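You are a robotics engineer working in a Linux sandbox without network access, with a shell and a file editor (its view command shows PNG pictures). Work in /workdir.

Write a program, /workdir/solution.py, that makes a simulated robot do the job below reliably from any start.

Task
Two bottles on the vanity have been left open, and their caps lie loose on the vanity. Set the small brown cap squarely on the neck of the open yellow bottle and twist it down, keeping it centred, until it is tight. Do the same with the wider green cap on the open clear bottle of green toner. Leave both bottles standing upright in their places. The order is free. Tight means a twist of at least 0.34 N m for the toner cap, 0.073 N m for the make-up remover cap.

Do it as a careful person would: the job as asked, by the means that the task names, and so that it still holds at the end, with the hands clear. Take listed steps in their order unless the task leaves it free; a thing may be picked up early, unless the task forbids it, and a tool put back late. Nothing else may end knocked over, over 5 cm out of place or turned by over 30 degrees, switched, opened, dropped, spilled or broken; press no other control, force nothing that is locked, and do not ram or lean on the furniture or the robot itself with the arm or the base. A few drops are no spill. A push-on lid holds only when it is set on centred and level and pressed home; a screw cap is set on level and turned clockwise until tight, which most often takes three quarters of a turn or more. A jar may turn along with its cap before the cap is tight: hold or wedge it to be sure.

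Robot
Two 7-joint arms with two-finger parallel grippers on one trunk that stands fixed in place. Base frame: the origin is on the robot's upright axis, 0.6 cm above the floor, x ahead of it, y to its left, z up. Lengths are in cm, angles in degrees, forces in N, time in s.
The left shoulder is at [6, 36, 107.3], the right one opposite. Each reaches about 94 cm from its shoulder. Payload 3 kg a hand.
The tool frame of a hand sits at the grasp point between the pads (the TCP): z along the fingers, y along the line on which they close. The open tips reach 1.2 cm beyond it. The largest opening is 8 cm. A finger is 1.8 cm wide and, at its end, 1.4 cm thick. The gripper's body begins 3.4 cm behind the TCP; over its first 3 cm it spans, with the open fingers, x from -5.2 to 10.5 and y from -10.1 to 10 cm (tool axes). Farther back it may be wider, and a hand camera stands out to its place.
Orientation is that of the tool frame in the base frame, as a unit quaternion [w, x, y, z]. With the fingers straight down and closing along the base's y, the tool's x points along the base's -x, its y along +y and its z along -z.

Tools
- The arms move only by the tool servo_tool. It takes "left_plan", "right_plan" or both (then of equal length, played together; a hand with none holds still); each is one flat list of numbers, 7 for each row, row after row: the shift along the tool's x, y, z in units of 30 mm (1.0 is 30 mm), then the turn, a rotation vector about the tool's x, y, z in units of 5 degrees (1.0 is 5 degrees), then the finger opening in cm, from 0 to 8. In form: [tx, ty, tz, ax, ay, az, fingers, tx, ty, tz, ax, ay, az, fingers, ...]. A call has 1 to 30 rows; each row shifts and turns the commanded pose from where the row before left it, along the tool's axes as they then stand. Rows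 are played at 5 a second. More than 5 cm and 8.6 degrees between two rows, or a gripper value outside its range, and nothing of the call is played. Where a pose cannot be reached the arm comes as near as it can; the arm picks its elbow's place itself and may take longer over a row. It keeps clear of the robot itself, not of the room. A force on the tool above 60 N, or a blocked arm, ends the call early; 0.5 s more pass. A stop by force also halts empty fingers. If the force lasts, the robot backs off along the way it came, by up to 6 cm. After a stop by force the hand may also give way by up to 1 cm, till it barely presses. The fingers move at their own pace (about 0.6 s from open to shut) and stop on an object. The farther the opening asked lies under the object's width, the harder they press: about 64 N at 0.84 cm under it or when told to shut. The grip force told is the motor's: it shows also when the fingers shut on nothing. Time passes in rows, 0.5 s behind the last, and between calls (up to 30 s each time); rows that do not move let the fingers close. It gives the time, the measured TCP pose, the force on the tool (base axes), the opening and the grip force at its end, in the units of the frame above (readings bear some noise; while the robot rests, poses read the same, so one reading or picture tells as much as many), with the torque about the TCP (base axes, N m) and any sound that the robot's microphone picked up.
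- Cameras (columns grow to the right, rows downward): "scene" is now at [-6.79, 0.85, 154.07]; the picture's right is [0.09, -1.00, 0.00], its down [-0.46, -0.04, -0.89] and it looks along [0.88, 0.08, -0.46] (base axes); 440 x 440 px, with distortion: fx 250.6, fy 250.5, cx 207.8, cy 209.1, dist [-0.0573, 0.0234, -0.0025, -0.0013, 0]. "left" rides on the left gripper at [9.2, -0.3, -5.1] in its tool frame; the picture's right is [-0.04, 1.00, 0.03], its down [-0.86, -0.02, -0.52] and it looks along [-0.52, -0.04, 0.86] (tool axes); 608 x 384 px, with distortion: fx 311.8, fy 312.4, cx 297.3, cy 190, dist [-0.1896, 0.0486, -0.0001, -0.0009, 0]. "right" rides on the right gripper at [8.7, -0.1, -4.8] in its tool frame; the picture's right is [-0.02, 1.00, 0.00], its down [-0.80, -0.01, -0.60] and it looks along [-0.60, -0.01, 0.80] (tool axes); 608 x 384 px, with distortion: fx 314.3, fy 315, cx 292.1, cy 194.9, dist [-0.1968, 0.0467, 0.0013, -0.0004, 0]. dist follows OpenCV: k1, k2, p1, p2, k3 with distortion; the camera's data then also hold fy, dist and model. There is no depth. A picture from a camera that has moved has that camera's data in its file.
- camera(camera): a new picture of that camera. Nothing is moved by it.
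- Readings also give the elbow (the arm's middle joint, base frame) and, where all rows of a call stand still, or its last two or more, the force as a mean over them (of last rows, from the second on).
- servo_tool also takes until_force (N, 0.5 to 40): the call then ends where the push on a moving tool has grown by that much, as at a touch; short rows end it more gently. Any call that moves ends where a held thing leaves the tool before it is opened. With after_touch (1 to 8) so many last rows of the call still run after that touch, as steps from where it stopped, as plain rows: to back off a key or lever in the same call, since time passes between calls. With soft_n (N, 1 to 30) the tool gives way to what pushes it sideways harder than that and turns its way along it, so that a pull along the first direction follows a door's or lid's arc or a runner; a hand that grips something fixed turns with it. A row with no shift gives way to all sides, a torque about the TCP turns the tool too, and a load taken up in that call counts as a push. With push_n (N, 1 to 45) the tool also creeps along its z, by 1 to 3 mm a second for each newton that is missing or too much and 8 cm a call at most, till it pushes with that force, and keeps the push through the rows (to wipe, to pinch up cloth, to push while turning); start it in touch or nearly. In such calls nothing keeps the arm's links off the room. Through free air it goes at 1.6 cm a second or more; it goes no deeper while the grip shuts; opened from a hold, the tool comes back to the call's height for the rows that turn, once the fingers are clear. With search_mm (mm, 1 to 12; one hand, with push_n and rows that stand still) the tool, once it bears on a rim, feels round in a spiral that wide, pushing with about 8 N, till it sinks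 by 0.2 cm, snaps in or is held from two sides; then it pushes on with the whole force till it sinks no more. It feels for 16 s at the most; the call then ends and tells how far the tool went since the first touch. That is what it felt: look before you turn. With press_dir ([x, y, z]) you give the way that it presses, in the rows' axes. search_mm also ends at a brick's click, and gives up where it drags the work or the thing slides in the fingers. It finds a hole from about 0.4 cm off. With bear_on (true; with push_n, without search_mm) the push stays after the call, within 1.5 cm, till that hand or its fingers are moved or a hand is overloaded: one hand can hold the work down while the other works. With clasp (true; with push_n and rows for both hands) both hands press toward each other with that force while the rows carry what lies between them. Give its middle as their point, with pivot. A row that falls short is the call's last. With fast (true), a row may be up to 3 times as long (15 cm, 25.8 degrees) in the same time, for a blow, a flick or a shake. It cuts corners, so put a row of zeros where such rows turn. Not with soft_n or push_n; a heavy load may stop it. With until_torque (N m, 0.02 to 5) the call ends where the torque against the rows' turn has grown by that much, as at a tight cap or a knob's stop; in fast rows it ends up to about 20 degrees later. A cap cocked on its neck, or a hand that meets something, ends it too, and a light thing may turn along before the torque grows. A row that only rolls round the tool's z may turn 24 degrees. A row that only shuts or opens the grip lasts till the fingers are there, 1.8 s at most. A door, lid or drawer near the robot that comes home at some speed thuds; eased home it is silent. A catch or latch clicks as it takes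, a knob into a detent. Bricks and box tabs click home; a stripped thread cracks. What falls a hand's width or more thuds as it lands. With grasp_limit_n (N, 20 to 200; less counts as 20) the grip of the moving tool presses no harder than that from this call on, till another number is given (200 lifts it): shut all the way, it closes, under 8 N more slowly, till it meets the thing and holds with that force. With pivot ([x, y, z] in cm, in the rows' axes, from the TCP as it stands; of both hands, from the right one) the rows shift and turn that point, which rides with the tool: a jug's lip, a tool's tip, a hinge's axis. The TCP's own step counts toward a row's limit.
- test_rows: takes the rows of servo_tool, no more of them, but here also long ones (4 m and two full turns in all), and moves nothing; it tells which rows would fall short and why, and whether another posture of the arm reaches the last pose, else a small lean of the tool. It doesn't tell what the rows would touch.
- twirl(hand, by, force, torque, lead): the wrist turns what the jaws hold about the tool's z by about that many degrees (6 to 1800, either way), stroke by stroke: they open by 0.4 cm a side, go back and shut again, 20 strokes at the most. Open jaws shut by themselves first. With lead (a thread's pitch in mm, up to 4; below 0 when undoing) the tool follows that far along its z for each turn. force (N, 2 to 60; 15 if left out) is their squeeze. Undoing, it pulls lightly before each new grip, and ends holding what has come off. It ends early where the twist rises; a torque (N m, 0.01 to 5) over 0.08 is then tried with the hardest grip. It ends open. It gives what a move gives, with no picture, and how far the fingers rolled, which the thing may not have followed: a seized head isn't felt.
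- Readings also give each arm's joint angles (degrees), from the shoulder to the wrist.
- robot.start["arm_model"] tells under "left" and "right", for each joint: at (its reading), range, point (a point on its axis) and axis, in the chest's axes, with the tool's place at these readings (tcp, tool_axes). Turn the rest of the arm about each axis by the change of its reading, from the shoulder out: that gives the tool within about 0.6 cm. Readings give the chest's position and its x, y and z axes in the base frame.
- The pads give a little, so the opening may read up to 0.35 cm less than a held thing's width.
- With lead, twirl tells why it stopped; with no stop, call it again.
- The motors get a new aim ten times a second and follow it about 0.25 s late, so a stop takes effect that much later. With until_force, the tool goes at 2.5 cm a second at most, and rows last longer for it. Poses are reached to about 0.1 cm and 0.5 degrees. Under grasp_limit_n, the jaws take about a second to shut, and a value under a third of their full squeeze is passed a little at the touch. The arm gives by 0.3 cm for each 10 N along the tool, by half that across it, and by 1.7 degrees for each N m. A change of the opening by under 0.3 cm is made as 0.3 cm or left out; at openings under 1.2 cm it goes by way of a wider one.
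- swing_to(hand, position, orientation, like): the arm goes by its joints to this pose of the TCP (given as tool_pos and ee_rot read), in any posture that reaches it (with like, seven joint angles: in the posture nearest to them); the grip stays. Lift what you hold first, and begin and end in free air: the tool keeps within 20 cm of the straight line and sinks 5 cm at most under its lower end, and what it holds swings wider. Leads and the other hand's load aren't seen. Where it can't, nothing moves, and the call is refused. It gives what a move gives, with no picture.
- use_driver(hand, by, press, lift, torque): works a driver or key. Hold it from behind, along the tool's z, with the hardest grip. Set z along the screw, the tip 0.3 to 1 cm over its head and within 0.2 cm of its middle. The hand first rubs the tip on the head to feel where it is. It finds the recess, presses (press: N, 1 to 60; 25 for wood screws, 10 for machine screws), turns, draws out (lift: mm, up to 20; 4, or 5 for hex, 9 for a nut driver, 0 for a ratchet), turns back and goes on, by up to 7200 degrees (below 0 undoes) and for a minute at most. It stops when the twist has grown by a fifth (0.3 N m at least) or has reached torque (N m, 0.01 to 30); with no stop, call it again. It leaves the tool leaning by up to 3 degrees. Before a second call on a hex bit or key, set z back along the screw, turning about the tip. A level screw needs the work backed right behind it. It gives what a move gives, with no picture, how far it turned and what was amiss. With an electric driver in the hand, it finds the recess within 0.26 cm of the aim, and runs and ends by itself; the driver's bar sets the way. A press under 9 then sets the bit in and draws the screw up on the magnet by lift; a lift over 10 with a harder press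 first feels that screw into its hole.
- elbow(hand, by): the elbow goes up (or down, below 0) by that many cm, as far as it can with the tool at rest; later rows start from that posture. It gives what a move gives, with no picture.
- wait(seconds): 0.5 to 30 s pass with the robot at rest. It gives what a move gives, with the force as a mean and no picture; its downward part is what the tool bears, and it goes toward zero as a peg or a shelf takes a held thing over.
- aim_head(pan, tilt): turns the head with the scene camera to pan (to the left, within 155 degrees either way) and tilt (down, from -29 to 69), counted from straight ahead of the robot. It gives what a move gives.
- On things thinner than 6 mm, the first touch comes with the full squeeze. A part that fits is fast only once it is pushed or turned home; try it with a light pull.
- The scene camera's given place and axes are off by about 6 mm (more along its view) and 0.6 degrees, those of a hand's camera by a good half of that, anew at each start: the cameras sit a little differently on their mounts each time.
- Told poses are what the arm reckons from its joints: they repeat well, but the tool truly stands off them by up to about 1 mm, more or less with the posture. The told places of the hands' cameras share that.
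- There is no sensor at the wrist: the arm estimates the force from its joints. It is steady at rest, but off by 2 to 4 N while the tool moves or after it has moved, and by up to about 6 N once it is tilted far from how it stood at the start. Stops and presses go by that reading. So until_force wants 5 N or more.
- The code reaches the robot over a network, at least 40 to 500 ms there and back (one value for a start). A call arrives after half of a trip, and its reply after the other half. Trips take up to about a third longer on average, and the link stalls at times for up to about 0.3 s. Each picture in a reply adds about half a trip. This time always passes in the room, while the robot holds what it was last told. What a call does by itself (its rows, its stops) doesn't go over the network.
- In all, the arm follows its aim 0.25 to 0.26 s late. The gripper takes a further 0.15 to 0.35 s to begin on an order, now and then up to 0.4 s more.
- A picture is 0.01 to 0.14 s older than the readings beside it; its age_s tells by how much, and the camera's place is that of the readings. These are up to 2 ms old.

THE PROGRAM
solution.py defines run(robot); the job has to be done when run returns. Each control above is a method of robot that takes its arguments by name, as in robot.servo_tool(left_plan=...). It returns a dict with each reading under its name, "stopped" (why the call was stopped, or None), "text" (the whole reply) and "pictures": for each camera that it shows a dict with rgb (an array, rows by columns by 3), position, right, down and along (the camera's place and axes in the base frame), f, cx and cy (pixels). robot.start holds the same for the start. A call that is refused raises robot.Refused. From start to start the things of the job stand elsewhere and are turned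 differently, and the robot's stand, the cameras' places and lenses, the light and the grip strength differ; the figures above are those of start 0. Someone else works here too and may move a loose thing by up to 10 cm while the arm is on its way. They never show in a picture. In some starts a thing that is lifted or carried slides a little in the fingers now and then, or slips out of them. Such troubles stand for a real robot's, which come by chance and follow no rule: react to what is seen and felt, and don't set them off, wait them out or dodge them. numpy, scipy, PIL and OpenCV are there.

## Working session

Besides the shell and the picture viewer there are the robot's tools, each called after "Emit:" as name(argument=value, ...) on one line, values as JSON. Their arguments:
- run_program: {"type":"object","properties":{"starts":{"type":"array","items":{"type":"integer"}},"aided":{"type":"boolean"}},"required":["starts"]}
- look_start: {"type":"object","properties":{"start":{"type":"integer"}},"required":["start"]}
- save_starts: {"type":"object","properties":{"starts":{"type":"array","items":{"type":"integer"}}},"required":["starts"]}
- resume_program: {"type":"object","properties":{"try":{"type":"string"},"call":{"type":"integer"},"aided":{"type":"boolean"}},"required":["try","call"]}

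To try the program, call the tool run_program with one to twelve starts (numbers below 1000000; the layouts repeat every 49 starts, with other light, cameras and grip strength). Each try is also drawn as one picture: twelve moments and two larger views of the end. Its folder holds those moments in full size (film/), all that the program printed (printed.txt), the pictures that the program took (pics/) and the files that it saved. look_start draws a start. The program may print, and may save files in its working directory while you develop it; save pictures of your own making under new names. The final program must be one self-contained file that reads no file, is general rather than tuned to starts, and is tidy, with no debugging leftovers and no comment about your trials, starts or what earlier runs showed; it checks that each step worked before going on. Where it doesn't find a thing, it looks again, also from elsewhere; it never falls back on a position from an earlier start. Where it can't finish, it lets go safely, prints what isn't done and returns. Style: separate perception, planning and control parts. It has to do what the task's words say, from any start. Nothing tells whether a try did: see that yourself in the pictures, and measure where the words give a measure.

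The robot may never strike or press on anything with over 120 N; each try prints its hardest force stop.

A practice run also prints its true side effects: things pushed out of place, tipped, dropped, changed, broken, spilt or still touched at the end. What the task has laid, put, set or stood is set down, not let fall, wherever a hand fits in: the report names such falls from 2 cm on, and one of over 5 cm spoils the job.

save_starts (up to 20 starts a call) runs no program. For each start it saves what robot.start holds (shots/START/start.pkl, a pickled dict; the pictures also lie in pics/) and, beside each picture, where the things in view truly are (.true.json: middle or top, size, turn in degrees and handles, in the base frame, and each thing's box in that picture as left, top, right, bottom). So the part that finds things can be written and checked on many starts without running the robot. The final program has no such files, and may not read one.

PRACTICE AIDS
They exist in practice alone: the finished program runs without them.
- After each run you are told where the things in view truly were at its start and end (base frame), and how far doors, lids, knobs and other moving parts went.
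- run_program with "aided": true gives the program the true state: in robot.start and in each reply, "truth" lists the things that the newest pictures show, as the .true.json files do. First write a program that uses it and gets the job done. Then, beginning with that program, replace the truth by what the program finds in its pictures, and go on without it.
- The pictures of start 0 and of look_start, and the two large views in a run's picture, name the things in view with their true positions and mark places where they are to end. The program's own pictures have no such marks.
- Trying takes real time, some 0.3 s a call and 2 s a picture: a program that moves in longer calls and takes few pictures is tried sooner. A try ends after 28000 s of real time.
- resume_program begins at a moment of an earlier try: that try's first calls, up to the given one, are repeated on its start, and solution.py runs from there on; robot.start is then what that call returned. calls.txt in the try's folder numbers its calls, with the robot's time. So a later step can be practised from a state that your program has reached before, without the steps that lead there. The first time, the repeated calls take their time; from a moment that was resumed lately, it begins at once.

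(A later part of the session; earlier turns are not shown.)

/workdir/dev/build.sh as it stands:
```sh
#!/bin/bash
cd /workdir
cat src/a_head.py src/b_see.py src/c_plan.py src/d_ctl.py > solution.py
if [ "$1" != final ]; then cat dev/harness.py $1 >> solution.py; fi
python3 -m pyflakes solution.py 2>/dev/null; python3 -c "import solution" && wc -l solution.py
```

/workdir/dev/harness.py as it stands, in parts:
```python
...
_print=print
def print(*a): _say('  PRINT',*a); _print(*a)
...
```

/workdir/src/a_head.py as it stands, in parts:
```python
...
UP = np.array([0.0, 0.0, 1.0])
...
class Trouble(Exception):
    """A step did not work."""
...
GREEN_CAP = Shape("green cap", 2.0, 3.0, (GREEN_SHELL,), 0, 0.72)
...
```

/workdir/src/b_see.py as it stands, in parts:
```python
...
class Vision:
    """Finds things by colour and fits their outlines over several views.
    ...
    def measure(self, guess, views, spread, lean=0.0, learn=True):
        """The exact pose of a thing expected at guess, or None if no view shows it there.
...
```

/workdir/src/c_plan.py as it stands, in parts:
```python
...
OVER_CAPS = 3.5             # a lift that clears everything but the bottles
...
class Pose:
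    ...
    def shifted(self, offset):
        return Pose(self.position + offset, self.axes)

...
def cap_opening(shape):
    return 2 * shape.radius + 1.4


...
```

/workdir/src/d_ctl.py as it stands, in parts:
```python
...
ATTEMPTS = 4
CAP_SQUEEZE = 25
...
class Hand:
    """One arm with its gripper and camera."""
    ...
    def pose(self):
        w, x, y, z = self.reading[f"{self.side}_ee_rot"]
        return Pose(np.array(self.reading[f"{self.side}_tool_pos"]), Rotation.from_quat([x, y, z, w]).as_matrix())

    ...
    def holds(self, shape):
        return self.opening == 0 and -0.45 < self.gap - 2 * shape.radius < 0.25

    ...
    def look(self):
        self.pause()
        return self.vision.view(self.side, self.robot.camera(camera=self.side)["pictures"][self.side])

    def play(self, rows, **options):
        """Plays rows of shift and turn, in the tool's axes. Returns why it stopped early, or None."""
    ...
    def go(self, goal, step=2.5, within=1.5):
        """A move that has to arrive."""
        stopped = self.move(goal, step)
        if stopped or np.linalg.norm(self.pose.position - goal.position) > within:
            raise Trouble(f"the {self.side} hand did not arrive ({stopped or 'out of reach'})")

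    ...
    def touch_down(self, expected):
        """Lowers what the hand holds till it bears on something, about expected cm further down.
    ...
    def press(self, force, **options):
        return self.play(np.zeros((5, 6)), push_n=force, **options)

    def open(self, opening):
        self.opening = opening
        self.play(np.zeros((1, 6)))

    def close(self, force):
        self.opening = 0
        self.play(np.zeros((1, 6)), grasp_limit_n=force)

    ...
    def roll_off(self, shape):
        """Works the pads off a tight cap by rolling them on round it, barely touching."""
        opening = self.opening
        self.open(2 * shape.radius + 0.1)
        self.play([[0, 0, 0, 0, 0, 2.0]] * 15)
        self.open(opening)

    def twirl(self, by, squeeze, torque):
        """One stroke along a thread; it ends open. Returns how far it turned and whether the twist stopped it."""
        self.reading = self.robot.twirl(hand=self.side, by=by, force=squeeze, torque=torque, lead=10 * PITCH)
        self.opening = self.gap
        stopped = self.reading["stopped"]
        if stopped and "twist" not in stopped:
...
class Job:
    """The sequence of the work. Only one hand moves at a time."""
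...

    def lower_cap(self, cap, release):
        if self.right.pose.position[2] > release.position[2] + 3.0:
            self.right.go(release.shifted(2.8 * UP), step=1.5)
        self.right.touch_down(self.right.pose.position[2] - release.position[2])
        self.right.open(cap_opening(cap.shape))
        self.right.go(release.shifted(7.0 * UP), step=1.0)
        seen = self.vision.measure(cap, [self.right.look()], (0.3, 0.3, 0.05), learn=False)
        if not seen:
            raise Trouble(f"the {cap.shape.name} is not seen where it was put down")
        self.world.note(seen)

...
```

```bash
cd /workdir && ls runs | tail -30 && sed -n 24,46p runs/045_start9818/calls.txt | cut -c1-220 && cat runs/046*/printed.txt | cut -c1-160
```

```text
039_start4
040_start34
041_start4
042_start3178
043_start3178
044_start4900
044_start4901
044_start4903
044_start4905
044_start4906
044_start4909
044_start4910
044_start4911
044_start4913
044_start4914
044_start4915
044_start4916
045_start9818
045_start9819
045_start9821
045_start9822
045_start9823
045_start9824
045_start9827
045_start9828
045_start9830
045_start9831
045_start9832
045_start9835
046_start9818
24 41.5 s wait
25 41.6 s camera
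26 43.6 s servo_tool
27 44.8 s wait
28 45.0 s camera
29 46.4 s servo_tool
30 48.4 s servo_tool
31 49.3 s servo_tool
32 50.4 s wait
33 51.9 s servo_tool
34 53.0 s servo_tool
35 55.4 s servo_tool
36 57.4 s servo_tool
37 58.8 s servo_tool
38 60.1 s servo_tool
39 62.1 s servo_tool
40 63.3 s wait
41 63.5 s camera
42 64.7 s wait
43 67.8 s servo_tool
44 71.2 s servo_tool
45 72.4 s wait
46 72.5 s camera
closed 7.0 [-0.5 -0.3 -0.4] 3.88
== plain
down 0.72 [ 0.2 -0.7  2.3] 3.88
closed 3.45 [ 0.1 -0.6  2.3] 3.88
== plain
down 0.71 [0.1 0.  1.3] 3.88
closed 3.44 [ 0.  -1.4  1.6] 3.88
== roll
down 0.72 [ 0.6 -0.1  2. ] 3.88
rolled 0.74 [ 1.  -0.8  6. ] 4.16
closed 3.54 [ 0.5 -1.   1.1] 3.88
== roll
down 0.74 [0.  0.  0.9] 3.86
rolled 0.72 [ 2.  -1.4  3.8] 4.18
closed 3.5 [-0.8 -1.2  1.4] 3.86
== rock
down 0.72 [-0.3 -0.2  0.4] 3.86
rocked 0.73 [ 1.4 -0.9  4.8] 4.06
closed 3.56 [-0.8 -1.2  1.3] 3.86
== rock
down 0.71 [ 0.1 -1.6  1.4] 3.86
rocked 0.7 [0.5 0.8 4.2] 4.16
closed 3.61 [ 0.6 -0.4  0.8] 0.0
```

```bash
cd /workdir && cat src/b_see.py; cat dev/sheet.py
```

```text
# ======================================================================================
# Perception
# ======================================================================================

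def colour_cast(rgb):
    """Log red/green and blue/green of the commonest bright colour, which in this room is white."""
    pixels = cv2.blur(rgb, (3, 3))[::3, ::3].reshape(-1, 3) + 1.0
    pixels = pixels[pixels.max(axis=1) < 250]
    pixels = pixels[pixels.sum(axis=1) >= np.median(pixels.sum(axis=1))]
    chroma = np.log(pixels[:, [0, 2]] / pixels[:, [1]])
    counts, edges, _ = np.histogram2d(*chroma.T, 100, [[-0.5, 0.5]] * 2)
    peak = np.unravel_index(cv2.GaussianBlur(counts, (0, 0), 1.5).argmax(), counts.shape)
    return edges[list(peak)] + 0.005


def sample(image, pixels):
    return map_coordinates(image, [pixels[..., 1], pixels[..., 0]], order=1, mode="nearest")


class View:
    """One white-balanced picture with its camera model."""

    def __init__(self, camera, picture, cast):
        self.camera = camera
        self.position = np.array(picture["position"], float)
        axes = np.array([picture["right"], picture["down"], picture["along"]], float)
        left, _, right = np.linalg.svd(axes)
        self.axes = left @ right
        self.focal = np.array([picture["f"], picture.get("fy", picture["f"])])
        self.centre = np.array([picture["cx"], picture["cy"]])
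        self.distortion = np.array(picture.get("dist", np.zeros(5)), float)
        rgb = (picture["rgb"] + 1.0) / np.exp([cast[0], 0.0, cast[1]])
        self.rgb = (rgb / np.percentile(rgb[..., 1], 75)).astype(np.float32)
        self.masks = {}

    def project(self, points, mount):
        """Pixels of points; mount corrects the camera's place and turn, in its own axes."""
        local = (points - self.position) @ self.axes.T
        local = local + mount[:3] + np.cross(mount[3:], local)
        depth = np.maximum(local[..., 2], 1e-3)
        x, y = np.clip(local[..., 0] / depth, -3, 3), np.clip(local[..., 1] / depth, -3, 3)
        k1, k2, p1, p2, k3 = self.distortion
        r2 = x * x + y * y
        radial = 1 + r2 * (k1 + r2 * (k2 + r2 * k3))
        column = x * radial + 2 * p1 * x * y + p2 * (r2 + 2 * x * x)
        row = y * radial + p1 * (r2 + 2 * y * y) + 2 * p2 * x * y
        return np.stack([column, row], axis=-1) * self.focal + self.centre

    def shows(self, pixels):
        size = np.array(self.rgb.shape[1::-1])
        return np.all((pixels > 3) & (pixels < size - 4), axis=-1)

    def mask(self, colour):
        """How much each pixel looks like the named colour, from 0 to 1."""
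        if colour not in self.masks:
            rgb = cv2.GaussianBlur(self.rgb, (0, 0), 2.5 if colour == "tan" else 0.9)
            level = rgb[..., 1]
            red, blue = np.log(rgb[..., 0] / level), np.log(rgb[..., 2] / level)
            if colour == "green":
                mask = ramp(-red, 0.06, 0.18) * ramp(-blue, -0.04, 0.03)
            elif colour == "green line":
                darker = cv2.morphologyEx(level, cv2.MORPH_BLACKHAT, np.ones((7, 7)))
                mask = np.maximum(self.mask("green"), ramp(darker, 0.04, 0.2) * ramp(-red, 0.0, 0.05))
            elif colour == "yellow":
                mask = ramp(-blue, 0.33, 0.6) * ramp(abs(red - 0.12), 0.3, 0.2)
            elif colour == "grey":
                mask = ramp(-blue, 0.5, 0.2)
            elif colour == "brown":
                mask = ramp(level, 0.58, 0.44) * ramp(red - blue, 0.1, 0.22) * ramp(red, 0.55, 0.42)
                mask *= ramp(red, 0.0, 0.06)
            elif colour == "tan":
                mask = ramp(red - blue, 0.08, 0.17) * ramp(red - blue, 0.6, 0.45)
            else:
                mask = ramp(np.hypot(red, blue), 0.12, 0.07) * ramp(level, 0.5, 0.65)
            self.masks[colour] = mask
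        return self.masks[colour]

    def solid_mask(self, colour, speck):
        """The colour's mask without specks narrower than so many pixels."""
        size = 2 * int(min(speck, 40) / 2) + 1
        if (colour, size) not in self.masks:
            disc = cv2.getStructuringElement(cv2.MORPH_ELLIPSE, (size, size))
            self.masks[colour, size] = cv2.morphologyEx(self.mask(colour), cv2.MORPH_OPEN, disc)
        return self.masks[colour, size]


def surface_points(part):
    angles = np.linspace(0, 2 * np.pi, 72, endpoint=False)
    return np.array([(r * np.cos(a), r * np.sin(a), h) for h, r in part.profile for a in angles])


def outline(points, pixels, count=64):
    """Evenly spaced points on the silhouette of a convex body, and its outward normals there."""
    loop = cv2.convexHull(pixels.astype(np.float32), returnPoints=False)[:, 0]
    loop = np.append(loop, loop[0])
    sides = np.diff(pixels[loop], axis=0)
    along = np.append(0, np.cumsum(np.linalg.norm(sides, axis=1)))
    marks = (np.arange(count) + 0.5) / count * along[-1]
    tangents = unit(sides[np.maximum(np.searchsorted(along, marks) - 1, 0)])
    rim = np.stack([np.interp(marks, along, points[loop, i]) for i in range(3)], axis=1)
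    return rim, tangents[:, ::-1] * [1, -1]


def nearest_edges(view, mask, pixels, normals, reach):
    """Where the masked colour ends along each normal, and whether it does so within reach pixels."""
    step, side = 0.5, 3
    offsets = np.arange(-reach - side * step, reach + (side + 0.5) * step, step)
    tangents = normals[:, ::-1] * [1, -1]
    probes = (pixels[:, None, None] + normals[:, None, None] * offsets[:, None, None]
              + tangents[:, None, None] * np.array([-1.0, 0.0, 1.0])[:, None])
    rgb = np.stack([sample(view.rgb[..., i], probes).mean(axis=2) for i in range(3)], axis=-1)
    inside = sample(mask, probes).mean(axis=2)
    slope = np.linalg.norm(np.gradient(cv2.GaussianBlur(rgb, (5, 1), 1.0), axis=1), axis=-1)
    drop = np.maximum(inside[:, :-2 * side] - inside[:, 2 * side:], 0)
    score = slope[:, side:-side] * np.sqrt(drop) * (1 - 0.4 * (offsets[side:-side] / reach) ** 2)
    rows, best = np.arange(len(pixels))[:, None], score.argmax(axis=1)[:, None]
    window = best + side + np.arange(-2, 3)
    weights = slope[rows, window] ** 4 + 1e-12
    shift = (weights * offsets[window]).sum(axis=1) / weights.sum(axis=1)
    return pixels + normals * shift[:, None], drop[rows, best][:, 0] > 0.2


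class Vision:
    """Finds things by colour and fits their outlines over several views.

    The fits also refine how the hand cameras sit on their mounts and how large the things are.
    """
    CAMERAS = ("left", "right")
    NAMES = tuple(shape.name for shape in SHAPES)

    def __init__(self):
        mount = [0.25, 0.25, 0.35] + [np.radians(0.35)] * 3
        spread = np.array(mount * len(self.CAMERAS) + [0.02, 0.02] * len(self.NAMES))
        self.state = np.zeros(len(spread))
        self.information = np.diag(spread ** -2.0)
        self.casts = {camera: [] for camera in self.CAMERAS}

    def view(self, camera, picture):
        self.casts[camera].append(colour_cast(picture["rgb"]))
        return View(camera, picture, np.median(self.casts[camera], axis=0))

    def project(self, view, points):
        return view.project(points, self.state[self._mount_slots(view)])

    def top(self, thing):
        """The middle of a cap's top, or of a bottle's mouth."""
        return thing.point(thing.shape.height * (1 + self.state[self._size_slots(thing.shape)[1]]))

    def find(self, shape, views, feet, witnesses):
        """Searches a grid of feet for the shape, which so many views must show. Else None."""
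        spread = (1.0, 1.0, 0.1 + np.ptp(feet[0, 0, :, 2]))
        best, best_support = None, shape.proof
        for candidate in self._candidates(shape, feet.reshape(-1, 3), views):
            (thing,), (support,) = self._fit([candidate], views, spread)
            if np.sort(support)[-witnesses:].mean() > best_support:
                best, best_support = thing, np.sort(support)[-witnesses:].mean()
        return best

    def measure(self, guess, views, spread, lean=0.0, learn=True):
        """The exact pose of a thing expected at guess, or None if no view shows it there.

        spread and lean tell how far its foot and its axis may be off.
        """
        _, (support,) = self._fit([guess], views, spread, lean)
        if support.max() < 0.65 * guess.shape.proof:
            return None
        witnesses = [view for view, share in zip(views, support) if share > 0.5 * guess.shape.proof]
        return self._fit([guess], witnesses, spread, lean, learn)[0][0]

    def calibrate(self, things, views):
        """Fits things that have been found, and the camera's mount, all at once."""
        return self._fit(things, views, (1.0, 1.0, 1.0), learn=True)[0]

    def find_bench(self, views):
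        """The vanity's frame; its height comes from the first thing that is found on it. Else None."""
        space = grid([46, -30, 78], [96, 30, 94], 1.0)
        for shape in (GREEN_CAP, REMOVER):
            thing = self.find(shape, views, space, witnesses=2)
            bench = thing and self.find_mat(views, at_height(space.mean(axis=(0, 1, 2)), thing.foot[2]))
            if bench:
                return bench
        return None

    def find_mat(self, views, centre):
        """The front edge of the tan mat, on the level of centre and within 30 cm of it. Else None."""
        patch = grid([-3, -17, 0], [8, 17, 0], 0.5)[:, :, 0]
        on_mat = (patch[..., 0] > 0) & (abs(patch[..., 1]) < MAT_HALF_WIDTH)
        pattern = np.where(on_mat, 1 / on_mat.sum(), -1 / (~on_mat).sum()).astype(np.float32)
        area = grid([-30, -45, 0], [20, 45, 0], 0.5)[:, :, 0]
        best, best_score = None, 0.55
        for yaw in range(-20, 21):
            frame = Bench(centre, yaw)
            tan = self._cover("tan", frame.to_base(area), views).mean(axis=0).filled(0)
            scores = cv2.matchTemplate(tan.astype(np.float32), pattern, cv2.TM_CCORR)
            if scores.max() > best_score:
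                corner = area[np.unravel_index(scores.argmax(), scores.shape)]
                best, best_score = Bench(frame.to_base(corner - patch[0, 0]), yaw), scores.max()
        return best

    def find_clutter(self, views, bench, things):
        """Points of the mat and the front strip on which something other than the things lies."""
        area = grid([-7, -32, 0.6], [22, 20, 0.6], 0.25)[:, :, 0]
        points = bench.to_base(area)
        red, green, blue = np.ma.log(self._colours(points, views, things))
        on_mat = (area[..., 0] > 1.2) & (abs(area[..., 1]) < MAT_HALF_WIDTH - 1.5)
        covered = np.zeros_like(on_mat)
        for ground, tolerance in ((on_mat, 1.0), (area[..., 0] < -1.5, 2.0)):
            warmer, brighter = (value - np.ma.median(value[ground]) for value in (red - blue, green))
            oddness = np.maximum(warmer / 0.14, -warmer / 0.08 + np.maximum(-brighter, 0) / 0.3)
            covered |= ground & (oddness.filled(0) > tolerance)
        covered = binary_opening(covered, np.ones((2, 2)))
        return bench.surface(points[::2, ::2][covered[::2, ::2]])

    def held_cap(self, cap, view):
        """Where a cap that is expected between the fingers really is, by its rim. None if no rim shows."""
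        facing = np.degrees(np.arctan2(*(view.position - cap.foot)[1::-1]))
        arc = cap.foot + cap.shape.radius * np.array([direction(facing + a) for a in np.linspace(-30, 30, 19)])
        heights = np.arange(1.3, -2.7, -0.025)
        pixels = self.project(view, arc + heights[:, None, None] * UP)
        levels = np.log(sample(view.rgb.mean(axis=2), pixels).mean(axis=1))
        steps = levels[6:] - levels[:-6]
        if steps.max() < 0.12:
            return None
        first = np.argmax(steps >= 0.12)
        drop = -heights[3 + first + steps[first:first + 8].argmax()]
        cap = Thing(cap.shape, cap.foot - drop * UP)
        slid = self.measure(cap, [view], (0.7, 0.7, 0.7), learn=False) if drop > 0.7 else None
        return slid or cap

    def _mount_slots(self, view):
        return 6 * self.CAMERAS.index(view.camera) + np.arange(6)

    def _size_slots(self, shape):
        return 6 * len(self.CAMERAS) + 2 * self.NAMES.index(shape.name) + np.arange(2)

    def _cover(self, colour, points, views):
        """A colour's mask at the points, view by view; masked where a view doesn't show them."""
        pixels = [self.project(view, points) for view in views]
        return np.ma.array([sample(view.mask(colour), at) for view, at in zip(views, pixels)],
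                           mask=[~view.shows(at) for view, at in zip(views, pixels)])

    def _colours(self, points, views, things):
        """Red, green and blue at the points: the median of the views in which no thing hides them."""
        colours = []
        for view in views:
            pixels, rgb = self.project(view, points), cv2.GaussianBlur(view.rgb, (0, 0), 1.2)
            rays, hidden = unit(points - view.position), ~view.shows(pixels)
            for ball in thing_balls(things):
                hidden |= np.linalg.norm(np.cross(rays, ball[:3] - view.position), axis=-1) < ball[3] + 0.8
            colours.append(np.ma.array([sample(rgb[..., i], pixels) for i in range(3)], mask=[hidden] * 3))
        return np.ma.median(np.ma.stack(colours), axis=0)

    def _candidates(self, shape, feet, views, count=5):
        """The distinct feet at which the views best show the shape's colour, and none around it."""
        part, r = shape.parts[0], shape.radius
        low, high = part.profile[0][0], part.profile[-1][0]
        levels = low + (high - low) * np.array([0.12, 0.5, 0.88])
        inside = [(side * 0.5 * r, 0, h) for h in levels for side in (-1, 1)]
        outside = [(side * (r + 0.8), 0, h) for h in levels[::2] for side in (-1, 1)]
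        outside += [(0, r + 0.6, low - 0.6), (0, -r - 0.6, high + 0.6)]
        total, seen = np.zeros(len(feet)), np.zeros(len(feet))
        for view in views:
            toward = unit((view.position - feet) * [1, 1, 0])
            frames = np.stack([np.cross(toward, UP), toward, np.broadcast_to(UP, feet.shape)], axis=1)
            pixels = self.project(view, feet[:, None] + np.array(inside + outside) @ frames)
            within, around = np.split(sample(view.mask(part.colour), pixels), [len(inside)], axis=1)
            shown = view.shows(pixels[:, :len(inside)]).mean(axis=1) > 0.6
            total += shown * (within.mean(axis=1) - around.mean(axis=1))
            seen += shown
        scores = total / (seen + 0.5)
        for _ in range(count):
            if scores.max() < 0.15:
                return
            foot = feet[scores.argmax()]
            scores[np.linalg.norm(feet - foot, axis=1) < 2 * r] = 0
            yield Thing(shape, foot)

    @staticmethod
    def _pixels(view, shape, points, values):
        mount, (wider, taller), foot, lean = np.split(values, [6, 8, 11])
        scaled = points * [1 + wider, 1 + wider, 1 + taller]
        return view.project(foot + scaled @ Thing(shape, foot, lean).axes.T, mount)

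    def _match(self, view, shape, part, values, reach):
        """Compares a part's outline with the edges within reach (cm) of it.

        Returns the weighted Jacobian, the weighted misses and the share of the outline that fits.
        """
        points = surface_points(part)
        pixels = self._pixels(view, shape, points, values)
        if view.shows(pixels).mean() < 0.2:
            return np.zeros((0, len(values))), np.zeros(0), 0.0
        scale = view.focal[0] / np.linalg.norm(values[8:11] + points.mean(axis=0) - view.position)
        span = max(2.5, round(reach * scale))
        rim, normals = outline(points, pixels)
        pixels = self._pixels(view, shape, rim, values)
        edges, found = nearest_edges(view, view.solid_mask(part.colour, part.speck * scale), pixels, normals, span)
        found &= view.shows(pixels)
        misses = ((edges - pixels) * normals).sum(axis=1)
        jacobian = np.stack([((self._pixels(view, shape, rim, values + nudge) - pixels) * normals).sum(axis=1)
                             for nudge in 1e-5 * np.eye(len(values))], axis=1) / 1e-5
        weights = found / np.sqrt(1 + (4 * misses / span) ** 2) / part.blur / (0.7 + 0.04 * scale)
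        fitting = found & (abs(misses) < 0.5 + 0.06 * scale)
        return jacobian * weights[:, None], misses * weights, fitting.mean()

    def _fit(self, things, views, spread, lean=0.0, learn=False):
        """Moves the things till their outlines match the views, by robust least squares.

        Returns them and, for each thing and view, the share of its outline that the view confirms.
        """
        shared = len(self.state)
        prior = np.concatenate([self.state] + [np.append(thing.foot, thing.lean) for thing in things])
        values = prior.copy()
        freedom = np.tile([*spread] + [np.radians(lean) + 1e-4] * 2, len(things))
        stiffness = np.diag(np.append(np.zeros(shared), freedom ** -2.0))
        stiffness[:shared, :shared] = self.information
        support = np.zeros((len(things), len(views)))
        for reach in (1.1, 0.8, 0.5, 0.3, 0.2, 0.12, 0.12):
            normal, gradient = stiffness.copy(), stiffness @ (prior - values)
            for (i, thing), (j, view) in product(enumerate(things), enumerate(views)):
                slots = np.concatenate([self._mount_slots(view), self._size_slots(thing.shape),
                                        shared + 5 * i + np.arange(5)])
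                for k, part in enumerate(thing.shape.parts):
                    jacobian, misses, share = self._match(view, thing.shape, part, values[slots], reach)
                    normal[np.ix_(slots, slots)] += jacobian.T @ jacobian
                    gradient[slots] += jacobian.T @ misses
                    if k == thing.shape.telltale:
                        support[i, j] = share
            values += np.linalg.solve(normal, gradient)
        if learn:
            self.state = values[:shared]
            self.information = np.linalg.inv(np.linalg.inv(normal)[:shared, :shared])
        poses = values[shared:].reshape(-1, 5)
        return [Thing(t.shape, pose[:3], pose[3:]) for t, pose in zip(things, poses)], support


import sys,glob
from PIL import Image,ImageDraw
# sheet.py out cols run:123r,61l ...
items=[]
for a in sys.argv[3:]:
    r,ks=a.split(':')
    for k in ks.split(','):
        c={'l':'left','r':'right'}[k[-1]]
        f=sorted(glob.glob(f'/workdir/runs/{r}/pics/*_{c}.png'))[-1] if k[:-1]=='last' else f'/workdir/runs/{r}/pics/{int(k[:-1]):03d}_{c}.png'
        items.append((f,r[4:]+' '+k))
cols,w,h=int(sys.argv[2]),405,256
S=Image.new('RGB',(cols*w,-(-len(items)//cols)*h))
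for i,(f,t) in enumerate(items):
    im=Image.open(f).convert('RGB').rotate(180).resize((w,h)); ImageDraw.Draw(im).text((4,4),t,fill=(255,0,0)); S.paste(im,(i%cols*w,i//cols*h))
S.save(sys.argv[1])
```

```bash
cd /workdir && python3 - <<'E'
import re
p='src/d_ctl.py'; s=open(p).read()
s=s.replace('''        self.play([[0, 0, 0, 0, 0, 2.0]] * 15)
        self.open(opening)
''','''        self.play([[0, 0, 0, 0, 0, 2.0]] * 15)
        self.open(opening)

    def rock_off(self, shape):
        """Works the pads off a loose cap by rocking them on it while it bears on the counter."""
        self.open(2 * shape.radius + 0.1)
        self.play([[0, 0, 0, 0, pitch, 0] for pitch in np.repeat([2.0, -2.0, -2.0, 2.0], 5)], push_n=6)
''')
old=s[s.index('    def lower_cap('):s.index('        seen = self.vision.measure(cap, [self.right.look()], (0.3, 0.3, 0.05)')]
new='''    def let_go_of_cap(self, shape, release):
        """Stands the cap on the counter. Shutting the fingers above it shows whether it has stayed there."""
        for retry in range(2 * ATTEMPTS):
            self.right.touch_down(self.right.pose.position[2] - release.position[2])
            if retry:
                self.right.rock_off(shape)
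            self.right.open(cap_opening(shape))
            self.right.go(release.shifted(OVER_CAPS * UP), step=1.0)
            self.right.close(CAP_SQUEEZE)
            if not self.right.holds(shape):
                self.right.open(cap_opening(shape))
                return
            print(f"The {shape.name} clings to a finger.")
        raise Trouble(f"the {shape.name} does not come off the fingers")

    def lower_cap(self, cap, release):
        if self.right.pose.position[2] > release.position[2] + 3.0:
            self.right.go(release.shifted(2.8 * UP), step=1.5)
        self.let_go_of_cap(cap.shape, release)
        self.right.go(release.shifted(7.0 * UP), step=1.0)
'''
s=s.replace(old,new); open(p,'w').write(s)
E
cat > dev/x_i.py <<'E'

# ---------------- experiment: let_go_of_cap from the moment before the cap is lowered
def run(robot):
    J=Job.__new__(Job); J.vision=Vision(); R=J.right=Hand(robot,'right',J.vision); R.opening=0
    release=R.pose
    _print('start',R.pose.position,R.gap)
    R.go(release.shifted(0.6*UP),step=.5)
    R.look()
    J.let_go_of_cap(GREEN_CAP,release)
    _print('end',R.pose.position,R.gap)
    R.go(release.shifted(7*UP),step=1.); R.look()
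E
dev/build.sh dev/x_i.py; cat runs/045_start9818/calls.txt | head -3; ls runs/045_start9818
```

```text
1379 solution.py
1 1.6 s servo_tool
2 5.4 s swing_to
3 8.2 s servo_tool
calls.txt
film
film.png
pics
printed.txt
solution.py
```

Emit:
resume_program(try="045_start9818", call=37)

```text
start 9818: the program ran to its end; ended at 127 s after 32 calls; force stops 0; side effects: none; picture: runs/047_start9818/film.png
truly, at the start (base frame, cm): make-up remover bottle middle [85.9, 4.8, 93.9], turned -146.0 degrees; toner bottle middle [77.3, 8.8, 94.7], turned 47.0 degrees; make-up remover cap middle [67.7, -12.8, 87.6], turned -92.0 degrees; mascara middle [96.4, -13.7, 120.5], turned -92.0 degrees; lipstick cap middle [96.0, -11.7, 119.7], turned -122.0 degrees; toner cap middle [61.8, -0.5, 87.6], turned -93.0 degrees; eye pencil middle [74.5, -7.3, 86.8], turned -10.0 degrees; lipstick cap middle [96.5, -9.6, 119.7], turned -122.0 degrees; lipstick cap middle [96.3, -7.5, 119.7], turned -122.0 degrees; tweezers arm middle [72.5, -2.8, 86.8], turned to -0.0 degrees (shut 0.0, open 5.0); tweezers middle [72.3, -2.4, 86.8], turned -156.0 degrees; tail comb middle [79.6, -14.8, 86.5], turned 177.0 degrees; false lashes box middle [96.0, -9.9, 105.8], turned -92.0 degrees; lip gloss middle [98.6, -13.7, 110.5], turned -2.0 degrees; powder brush middle [80.8, -10.5, 87.8], turned 4.0 degrees; mascara middle [98.7, -11.4, 110.4], turned -2.0 degrees
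truly, at the end (base frame, cm): make-up remover bottle middle [85.9, 4.8, 93.9], turned -146.0 degrees; toner bottle middle [77.3, 8.8, 94.7], turned 47.0 degrees; toner cap middle [63.4, -3.3, 87.6], turned -31.0 degrees; tweezers middle [72.3, -2.4, 86.8], turned -156.0 degrees; tweezers arm middle [72.5, -2.8, 86.8], turned to -0.0 degrees (shut 0.0, open 5.0); make-up remover cap middle [67.7, -12.8, 87.6], turned -92.0 degrees; tweezers arm middle [73.5, 0.5, 86.8], turned to -0.0 degrees (shut 0.0, open 5.0); tweezers middle [73.4, 0.9, 86.8], turned -158.0 degrees; eye pencil middle [74.5, -7.3, 86.8], turned -10.0 degrees; lip pencil middle [83.0, -3.6, 86.8], turned 180.0 degrees; eye pencil middle [83.5, -2.3, 86.7], turned -178.0 degrees; powder brush middle [80.8, -10.5, 87.8], turned 4.0 degrees; lip brush middle [84.0, -0.7, 86.7], turned 2.0 degrees; eyeshadow brush middle [84.3, -5.3, 86.8], turned -4.0 degrees; tail comb middle [79.6, -14.8, 86.5], turned 177.0 degrees; woven vinyl mat middle [87.5, -3.3, 86.2], turned -92.0 degrees
truly, parts that move: tweezers arm turns from 0 (shut) to 5 (open) degrees: -0 at the start, -0 to -0 on the way, -0 at the end; tweezers arm turns from 0 (shut) to 5 (open) degrees: -0 at the start, -0 to -0 on the way, -0 at the end; tweezers arm turns from 0 (shut) to 5 (open) degrees: -0 at the start, -0 to -0 on the way, -0 at the end; blush compact lid turns from 0 (shut) to 125 (open) degrees: -0 at the start, -0 to -0 on the way, -0 at the end; organiser small upper drawer slides from 0 (shut) to 109 (open) mm: 0.3 at the start, 0.3 to 0.3 on the way, 0.3 at the end
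start [63.31 -3.28 88.35] 3.88
The green cap clings to a finger.
The green cap clings to a finger.
The green cap clings to a finger.
end [63.29 -3.41 91.66] 5.42
```

```bash
cd /workdir && cat > dev/x_j.py <<'E'

def rock_off(self, shape):
    self.open(2 * shape.radius + 0.1)
    _print('before',self.pose.position[2],self.reading['right_wrist_force'])
    self.play([[0, 0, 0, 0, pitch, 0] for pitch in np.repeat([2.0, -2.0, -2.0, 2.0], 5)], push_n=14)
    _print('after',self.pose.position[2],self.reading['right_wrist_force'])
Hand.rock_off=rock_off
E
cat dev/x_i.py >> dev/x_j.py; dev/build.sh dev/x_j.py
```

```text
1386 solution.py
```

Emit:
resume_program(try="045_start9818", call=37)

```text
start 9818: the program crashed; ended at 184 s after 50 calls; force stops 0; side effects: toner/cap is still touched; picture: runs/048_start9818/film.png
truly, at the start (base frame, cm): make-up remover bottle middle [85.9, 4.8, 93.9], turned -146.0 degrees; toner bottle middle [77.3, 8.8, 94.7], turned 47.0 degrees; make-up remover cap middle [67.7, -12.8, 87.6], turned -92.0 degrees; mascara middle [96.4, -13.7, 120.5], turned -92.0 degrees; lipstick cap middle [96.0, -11.7, 119.7], turned -122.0 degrees; toner cap middle [61.8, -0.5, 87.6], turned -93.0 degrees; eye pencil middle [74.5, -7.3, 86.8], turned -10.0 degrees; lipstick cap middle [96.5, -9.6, 119.7], turned -122.0 degrees; lipstick cap middle [96.3, -7.5, 119.7], turned -122.0 degrees; tweezers arm middle [72.5, -2.8, 86.8], turned to -0.0 degrees (shut 0.0, open 5.0); tweezers middle [72.3, -2.4, 86.8], turned -156.0 degrees; tail comb middle [79.6, -14.8, 86.5], turned 177.0 degrees; false lashes box middle [96.0, -9.9, 105.8], turned -92.0 degrees; lip gloss middle [98.6, -13.7, 110.5], turned -2.0 degrees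; powder brush middle [80.8, -10.5, 87.8], turned 4.0 degrees; mascara middle [98.7, -11.4, 110.4], turned -2.0 degrees
truly, at the end (base frame, cm): make-up remover bottle middle [85.9, 4.8, 93.9], turned -146.0 degrees; toner bottle middle [77.3, 8.8, 94.7], turned 47.0 degrees; toner cap middle [63.1, -3.4, 90.5], turned -31.0 degrees; tweezers middle [72.3, -2.4, 86.8], turned -156.0 degrees; tweezers arm middle [72.5, -2.8, 86.8], turned to -0.0 degrees (shut 0.0, open 5.0); make-up remover cap middle [67.7, -12.8, 87.6], turned -92.0 degrees; tweezers arm middle [73.5, 0.5, 86.8], turned to -0.0 degrees (shut 0.0, open 5.0); tweezers middle [73.4, 0.9, 86.8], turned -158.0 degrees; eye pencil middle [74.5, -7.3, 86.8], turned -10.0 degrees; tail comb middle [79.6, -14.8, 86.5], turned 177.0 degrees; woven vinyl mat middle [87.5, -3.3, 86.2], turned -92.0 degrees; powder compact middle [97.5, 1.2, 99.0], turned -92.0 degrees; powder compact lid middle [97.5, 1.2, 99.8], turned to -0.0 degrees (shut 0.0, open 125.0); eyeshadow quad middle [97.5, 1.2, 100.5], turned -87.0 degrees; eyeshadow quad lid middle [97.5, 1.2, 101.3], turned to -0.0 degrees (shut 0.0, open 125.0); blush compact middle [96.7, 1.6, 104.6], turned -92.0 degrees
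truly, parts that move: tweezers arm turns from 0 (shut) to 5 (open) degrees: -0 at the start, -0 to -0 on the way, -0 at the end; tweezers arm turns from 0 (shut) to 5 (open) degrees: -0 at the start, -0 to -0 on the way, -0 at the end; tweezers arm turns from 0 (shut) to 5 (open) degrees: -0 at the start, -0 to -0 on the way, -0 at the end; powder compact lid turns from 0 (shut) to 125 (open) degrees: -0 at the start, -0 to -0 on the way, -0 at the end; eyeshadow quad lid turns from 0 (shut) to 125 (open) degrees: -0 at the start, -0 to -0 on the way, -0 at the end; organiser second drawer slides from 0 (shut) to 109 (open) mm: 0 at the start, 0 to 0 on the way, 0 at the end
start [63.31 -3.28 88.35] 3.88
The green cap clings to a finger.
before 88.34 [0.2, -0.7, 2.6]
after 88.35 [2.5, -3.2, 13.2]
The green cap clings to a finger.
before 88.37 [0.3, -0.4, 3.3]
after 88.34 [-2.1, -1.2, 9.1]
The green cap clings to a finger.
before 88.38 [-0.3, -1.1, 2.3]
after 88.38 [0.6, -1.3, 12.6]
The green cap clings to a finger.
before 88.37 [0.1, -0.4, 0.7]
after 88.36 [-2.9, -1.6, 11.2]
The green cap clings to a finger.
before 88.37 [0.5, -1.6, 1.2]
after 88.36 [-0.6, -0.9, 12.1]
The green cap clings to a finger.
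before 88.37 [-0.3, -0.3, 2.9]
after 88.35 [-0.7, -4.1, 13.7]
The green cap clings to a finger.
before 88.34 [0.2, 0.2, 1.2]
after 88.35 [-0.2, -2.5, 13.6]
The green cap clings to a finger.
Traceback (most recent call last):
  File "solution.py", line 1384, in run
    J.let_go_of_cap(GREEN_CAP,release)
    ~~~~~~~~~~~~~~~^^^^^^^^^^^^^^^^^^^
  File "solution.py", line 1214, in let_go_of_cap
    raise Trouble(f"the {shape.name} does not come off the fingers")
<run_path>.Trouble: the green cap does not come off the fingers
```

```bash
cd /workdir && cat > dev/x_j.py <<'E'

def rock_off(self, shape):
    self.open(2 * shape.radius + 0.1)
    self.press(14)
    _print('before',self.pose.position,self.reading['right_wrist_force'])
    self.opening=cap_opening(shape)
    self.press(14)
    _print('after',self.pose.position,self.reading['right_wrist_force'])
    self.look()
Hand.rock_off=rock_off
ATTEMPTS=2
E
cat dev/x_i.py >> dev/x_j.py; dev/build.sh dev/x_j.py
```

```text
1390 solution.py
```

Emit:
resume_program(try="045_start9818", call=37)

```text
start 9818: the program crashed; ended at 117 s after 35 calls; force stops 0; side effects: toner/cap is still touched; picture: runs/049_start9818/film.png
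truly, at the start (base frame, cm): make-up remover bottle middle [85.9, 4.8, 93.9], turned -146.0 degrees; toner bottle middle [77.3, 8.8, 94.7], turned 47.0 degrees; make-up remover cap middle [67.7, -12.8, 87.6], turned -92.0 degrees; mascara middle [96.4, -13.7, 120.5], turned -92.0 degrees; lipstick cap middle [96.0, -11.7, 119.7], turned -122.0 degrees; toner cap middle [61.8, -0.5, 87.6], turned -93.0 degrees; eye pencil middle [74.5, -7.3, 86.8], turned -10.0 degrees; lipstick cap middle [96.5, -9.6, 119.7], turned -122.0 degrees; lipstick cap middle [96.3, -7.5, 119.7], turned -122.0 degrees; tweezers arm middle [72.5, -2.8, 86.8], turned to -0.0 degrees (shut 0.0, open 5.0); tweezers middle [72.3, -2.4, 86.8], turned -156.0 degrees; tail comb middle [79.6, -14.8, 86.5], turned 177.0 degrees; false lashes box middle [96.0, -9.9, 105.8], turned -92.0 degrees; lip gloss middle [98.6, -13.7, 110.5], turned -2.0 degrees; powder brush middle [80.8, -10.5, 87.8], turned 4.0 degrees; mascara middle [98.7, -11.4, 110.4], turned -2.0 degrees
truly, at the end (base frame, cm): make-up remover bottle middle [85.9, 4.8, 93.9], turned -146.0 degrees; toner bottle middle [77.3, 8.8, 94.7], turned 47.0 degrees; toner cap middle [63.2, -3.5, 90.4], turned -32.0 degrees; tweezers middle [72.3, -2.4, 86.8], turned -156.0 degrees; tweezers arm middle [72.5, -2.8, 86.8], turned to -0.0 degrees (shut 0.0, open 5.0); make-up remover cap middle [67.7, -12.8, 87.6], turned -92.0 degrees; tweezers arm middle [73.5, 0.5, 86.8], turned to -0.0 degrees (shut 0.0, open 5.0); tweezers middle [73.4, 0.9, 86.8], turned -158.0 degrees; eye pencil middle [74.5, -7.3, 86.8], turned -10.0 degrees; woven vinyl mat middle [87.5, -3.3, 86.2], turned -92.0 degrees; powder compact middle [97.5, 1.2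, 99.0], turned -92.0 degrees; powder compact lid middle [97.5, 1.2, 99.8], turned to -0.0 degrees (shut 0.0, open 125.0); eyeshadow quad middle [97.5, 1.2, 100.5], turned -87.0 degrees; eyeshadow quad lid middle [97.5, 1.2, 101.3], turned to -0.0 degrees (shut 0.0, open 125.0); blush compact middle [96.7, 1.6, 104.6], turned -92.0 degrees; false lashes box middle [96.0, -9.9, 105.8], turned -92.0 degrees
truly, parts that move: tweezers arm turns from 0 (shut) to 5 (open) degrees: -0 at the start, -0 to -0 on the way, -0 at the end; tweezers arm turns from 0 (shut) to 5 (open) degrees: -0 at the start, -0 to -0 on the way, -0 at the end; tweezers arm turns from 0 (shut) to 5 (open) degrees: -0 at the start, -0 to -0 on the way, -0 at the end; powder compact lid turns from 0 (shut) to 125 (open) degrees: -0 at the start, -0 to -0 on the way, -0 at the end; eyeshadow quad lid turns from 0 (shut) to 125 (open) degrees: -0 at the start, -0 to -0 on the way, -0 at the end; organiser second drawer slides from 0 (shut) to 109 (open) mm: 0 at the start, 0 to 0 on the way, 0 at the end
start [63.31 -3.28 88.35] 3.88
The green cap clings to a finger.
before [63.28 -3.26 88.33] [-3.7, -2.8, 14.2]
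after [63.35 -3.17 88.34] [-0.3, -0.4, 13.1]
The green cap clings to a finger.
before [63.27 -3.38 88.34] [-2.0, -2.9, 14.8]
after [63.33 -3.29 88.34] [0.1, -0.5, 15.1]
The green cap clings to a finger.
before [63.21 -3.37 88.31] [-4.7, -2.9, 15.2]
after [63.28 -3.3  88.35] [-0.4, -0.8, 13.9]
The green cap clings to a finger.
Traceback (most recent call last):
  File "solution.py", line 1388, in run
    J.let_go_of_cap(GREEN_CAP,release)
    ~~~~~~~~~~~~~~~^^^^^^^^^^^^^^^^^^^
  File "solution.py", line 1214, in let_go_of_cap
    raise Trouble(f"the {shape.name} does not come off the fingers")
<run_path>.Trouble: the green cap does not come off the fingers
```

```bash
cd /workdir && ls runs/049_start9818/pics | grep right.png; python3 - <<'E'
import glob
from PIL import Image
fs=sorted(glob.glob('/workdir/runs/049_start9818/pics/*_right.png'))[-4:-1]
S=Image.new('RGB',(3*520,520))
for i,f in enumerate(fs):
    im=Image.open(f).convert('RGB').crop((162,184,422,384)).resize((520,400),Image.LANCZOS); S.paste(im,(i*520,0))
S.crop((0,0,1560,400)).save('/workdir/dev/a.png')
E
```

```text
051_right.png
065_right.png
077_right.png
088_right.png
```

View /workdir/dev/a.png

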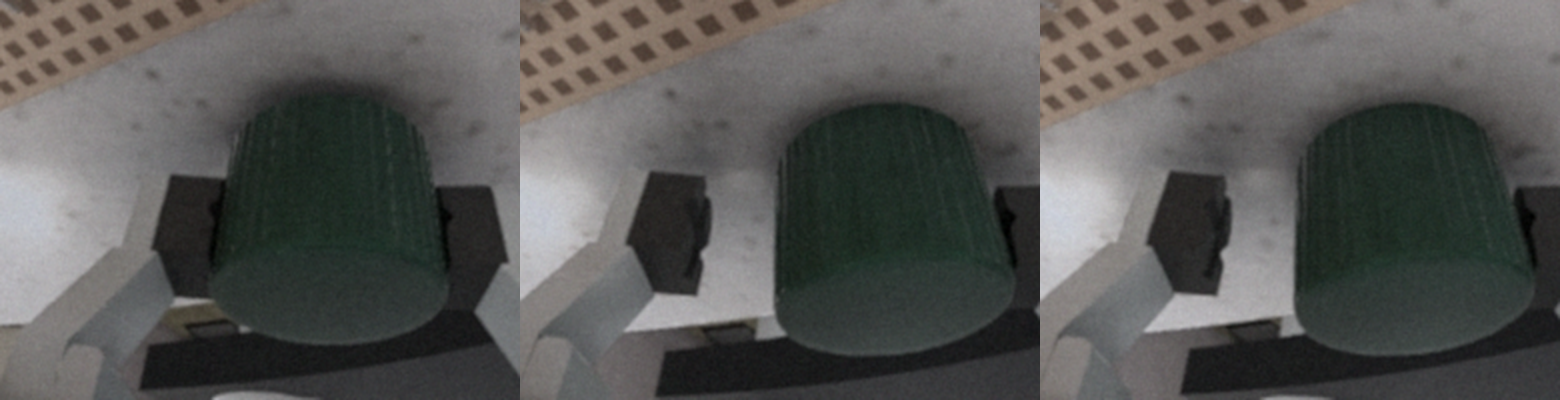

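```bash
cd /workdir && cat > dev/x_j.py <<'E'

def rock_off(self, shape):
    self.open(2 * shape.radius + 0.7)
    for s in (1,-1,-1,1):
        self.play([[0,0,0,2.*s,0,0]]*5,push_n=10)
        _print('   ',self.pose.position,self.reading['right_wrist_force'],self.reading['right_wrist_torque'])
Hand.rock_off=rock_off
ATTEMPTS=2
E
cat dev/x_i.py >> dev/x_j.py; dev/build.sh dev/x_j.py
```

```text
1387 solution.py
```

Emit:
resume_program(try="045_start9818", call=37)

```text
start 9818: the program ran to its end; ended at 111 s after 30 calls; force stops 0; side effects: none; picture: runs/050_start9818/film.png
truly, at the start (base frame, cm): make-up remover bottle middle [85.9, 4.8, 93.9], turned -146.0 degrees; toner bottle middle [77.3, 8.8, 94.7], turned 47.0 degrees; make-up remover cap middle [67.7, -12.8, 87.6], turned -92.0 degrees; mascara middle [96.4, -13.7, 120.5], turned -92.0 degrees; lipstick cap middle [96.0, -11.7, 119.7], turned -122.0 degrees; toner cap middle [61.8, -0.5, 87.6], turned -93.0 degrees; eye pencil middle [74.5, -7.3, 86.8], turned -10.0 degrees; lipstick cap middle [96.5, -9.6, 119.7], turned -122.0 degrees; lipstick cap middle [96.3, -7.5, 119.7], turned -122.0 degrees; tweezers arm middle [72.5, -2.8, 86.8], turned to -0.0 degrees (shut 0.0, open 5.0); tweezers middle [72.3, -2.4, 86.8], turned -156.0 degrees; tail comb middle [79.6, -14.8, 86.5], turned 177.0 degrees; false lashes box middle [96.0, -9.9, 105.8], turned -92.0 degrees; lip gloss middle [98.6, -13.7, 110.5], turned -2.0 degrees; powder brush middle [80.8, -10.5, 87.8], turned 4.0 degrees; mascara middle [98.7, -11.4, 110.4], turned -2.0 degrees
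truly, at the end (base frame, cm): make-up remover bottle middle [85.9, 4.8, 93.9], turned -146.0 degrees; toner bottle middle [77.3, 8.8, 94.7], turned 47.0 degrees; toner cap middle [62.5, -3.7, 87.6], turned -56.0 degrees; tweezers middle [72.3, -2.4, 86.8], turned -156.0 degrees; tweezers arm middle [72.5, -2.8, 86.8], turned to -0.0 degrees (shut 0.0, open 5.0); make-up remover cap middle [67.7, -12.8, 87.6], turned -92.0 degrees; tweezers arm middle [73.5, 0.5, 86.8], turned to -0.0 degrees (shut 0.0, open 5.0); tweezers middle [73.4, 0.9, 86.8], turned -158.0 degrees; eye pencil middle [74.5, -7.3, 86.8], turned -10.0 degrees; tail comb middle [79.6, -14.8, 86.5], turned 177.0 degrees; woven vinyl mat middle [87.5, -3.3, 86.2], turned -92.0 degrees; powder compact middle [97.5, 1.2, 99.0], turned -92.0 degrees; powder compact lid middle [97.5, 1.2, 99.8], turned to -0.0 degrees (shut 0.0, open 125.0); eyeshadow quad middle [97.5, 1.2, 100.5], turned -87.0 degrees; eyeshadow quad lid middle [97.5, 1.2, 101.3], turned to -0.0 degrees (shut 0.0, open 125.0); blush compact middle [96.7, 1.6, 104.6], turned -92.0 degrees
truly, parts that move: tweezers arm turns from 0 (shut) to 5 (open) degrees: -0 at the start, -0 to -0 on the way, -0 at the end; tweezers arm turns from 0 (shut) to 5 (open) degrees: -0 at the start, -0 to -0 on the way, -0 at the end; tweezers arm turns from 0 (shut) to 5 (open) degrees: -0 at the start, -0 to -0 on the way, -0 at the end; powder compact lid turns from 0 (shut) to 125 (open) degrees: -0 at the start, -0 to -0 on the way, -0 at the end; eyeshadow quad lid turns from 0 (shut) to 125 (open) degrees: -0 at the start, -0 to -0 on the way, -0 at the end; organiser second drawer slides from 0 (shut) to 109 (open) mm: 0 at the start, 0 to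 0 on the way, 0 at the end
start [63.31 -3.28 88.35] 3.88
The green cap clings to a finger.
    [63.29 -3.36 88.72] [-4.1, -4.7, 12.9] [-0.56, 0.16, -0.09]
    [63.38 -3.21 88.35] [1.5, -1.8, 6.9] [0.05, 0.08, 0.07]
    [63.36 -3.31 88.03] [0.5, -1.3, 6.4] [-0.05, -0.15, 0.01]
    [63.39 -3.17 88.36] [-1.7, -0.5, 12.2] [-0.29, 0.06, -0.1]
The green cap clings to a finger.
    [63.17 -3.56 88.71] [-4.8, -4.9, 13.7] [-0.6, 0.28, 0.09]
    [63.25 -3.43 88.35] [1.3, -0.1, 7.2] [-0.13, 0.1, 0.13]
    [63.26 -3.38 88.06] [-2.9, -2.6, 9.0] [0.24, 0.06, 0.25]
    [63.26 -3.36 88.33] [-0.9, -0.7, 11.1] [-0.48, 0.28, -0.16]
end [63.2  -3.43 91.06] 5.36
```

```bash
cd /workdir && cat > dev/x_j.py <<'E'

def rock_off(self, shape):
    self.open(2 * shape.radius + 0.7)
    for s in (1,1,-1,-1):
        self.play([[0,0,0,0,2.*s,0]]*5,push_n=6)
        _print('   ',self.pose.position,self.reading['right_wrist_force'],self.reading['right_wrist_torque'])
Hand.rock_off=rock_off
ATTEMPTS=2
E
cat dev/x_i.py >> dev/x_j.py; dev/build.sh dev/x_j.py
```

```text
1387 solution.py
```

Emit:
resume_program(try="045_start9818", call=37)

```text
start 9818: the program ran to its end; ended at 132 s after 41 calls; force stops 0; side effects: none; picture: runs/051_start9818/film.png
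truly, at the start (base frame, cm): make-up remover bottle middle [85.9, 4.8, 93.9], turned -146.0 degrees; toner bottle middle [77.3, 8.8, 94.7], turned 47.0 degrees; make-up remover cap middle [67.7, -12.8, 87.6], turned -92.0 degrees; mascara middle [96.4, -13.7, 120.5], turned -92.0 degrees; lipstick cap middle [96.0, -11.7, 119.7], turned -122.0 degrees; toner cap middle [61.8, -0.5, 87.6], turned -93.0 degrees; eye pencil middle [74.5, -7.3, 86.8], turned -10.0 degrees; lipstick cap middle [96.5, -9.6, 119.7], turned -122.0 degrees; lipstick cap middle [96.3, -7.5, 119.7], turned -122.0 degrees; tweezers arm middle [72.5, -2.8, 86.8], turned to -0.0 degrees (shut 0.0, open 5.0); tweezers middle [72.3, -2.4, 86.8], turned -156.0 degrees; tail comb middle [79.6, -14.8, 86.5], turned 177.0 degrees; false lashes box middle [96.0, -9.9, 105.8], turned -92.0 degrees; lip gloss middle [98.6, -13.7, 110.5], turned -2.0 degrees; powder brush middle [80.8, -10.5, 87.8], turned 4.0 degrees; mascara middle [98.7, -11.4, 110.4], turned -2.0 degrees
truly, at the end (base frame, cm): make-up remover bottle middle [85.9, 4.8, 93.9], turned -146.0 degrees; toner bottle middle [77.3, 8.8, 94.7], turned 47.0 degrees; toner cap middle [63.0, -3.6, 87.6], turned -31.0 degrees; tweezers middle [72.3, -2.4, 86.8], turned -156.0 degrees; tweezers arm middle [72.5, -2.8, 86.8], turned to -0.0 degrees (shut 0.0, open 5.0); make-up remover cap middle [67.7, -12.8, 87.6], turned -92.0 degrees; tweezers arm middle [73.5, 0.5, 86.8], turned to -0.0 degrees (shut 0.0, open 5.0); tweezers middle [73.4, 0.9, 86.8], turned -158.0 degrees; eye pencil middle [74.5, -7.3, 86.8], turned -10.0 degrees; tail comb middle [79.6, -14.8, 86.5], turned 177.0 degrees; woven vinyl mat middle [87.5, -3.3, 86.2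], turned -92.0 degrees; powder compact middle [97.5, 1.2, 99.0], turned -92.0 degrees; powder compact lid middle [97.5, 1.2, 99.8], turned to -0.0 degrees (shut 0.0, open 125.0); eyeshadow quad middle [97.5, 1.2, 100.5], turned -87.0 degrees; eyeshadow quad lid middle [97.5, 1.2, 101.3], turned to -0.0 degrees (shut 0.0, open 125.0); false lashes box middle [96.0, -9.9, 105.8], turned -92.0 degrees
truly, parts that move: tweezers arm turns from 0 (shut) to 5 (open) degrees: -0 at the start, -0 to -0 on the way, -0 at the end; tweezers arm turns from 0 (shut) to 5 (open) degrees: -0 at the start, -0 to -0 on the way, -0 at the end; tweezers arm turns from 0 (shut) to 5 (open) degrees: -0 at the start, -0 to -0 on the way, -0 at the end; powder compact lid turns from 0 (shut) to 125 (open) degrees: -0 at the start, -0 to -0 on the way, -0 at the end; eyeshadow quad lid turns from 0 (shut) to 125 (open) degrees: -0 at the start, -0 to -0 on the way, -0 at the end; organiser second drawer slides from 0 (shut) to 109 (open) mm: 0 at the start, 0 to 0 on the way, 0 at the end
start [63.31 -3.28 88.35] 3.88
The green cap clings to a finger.
    [63.17 -3.18 88.59] [-4.0, -2.3, 7.3] [-0.09, 0.14, 0.04]
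    [63.2  -3.28 88.72] [-2.0, -2.6, 7.4] [-0.17, 0.25, 0.09]
    [63.23 -3.36 88.54] [1.1, -2.5, 4.6] [-0.04, 0.16, 0.09]
    [63.29 -3.23 88.34] [0.7, -1.7, 5.1] [-0.08, 0.01, -0.02]
The green cap clings to a finger.
    [63.28 -3.4  88.5 ] [-1.1, -1.8, 8.3] [-0.16, 0.29, 0.12]
    [63.19 -3.36 88.73] [-1.4, -2.8, 7.7] [-0.06, 0.22, 0.21]
    [63.28 -3.37 88.58] [1.6, -2.1, 5.0] [-0.3, 0.2, 0.03]
    [63.22 -3.31 88.34] [-0.1, -0.4, 5.7] [-0.1, -0.02, 0.06]
The green cap clings to a finger.
    [63.33 -3.38 87.85] [-0.2, 0.1, 1.7] [-0.17, 0.1, 0.08]
    [63.39 -3.24 87.65] [-1.6, -0.7, 7.0] [0.04, -0.02, 0.22]
    [63.52 -3.42 87.55] [1.5, -0.7, 4.9] [-0.34, 0.06, 0.06]
    [63.53 -3.41 87.44] [2.4, -1.9, 5.4] [0.04, 0.11, 0.11]
end [63.29 -3.33 91.64] 5.42
```

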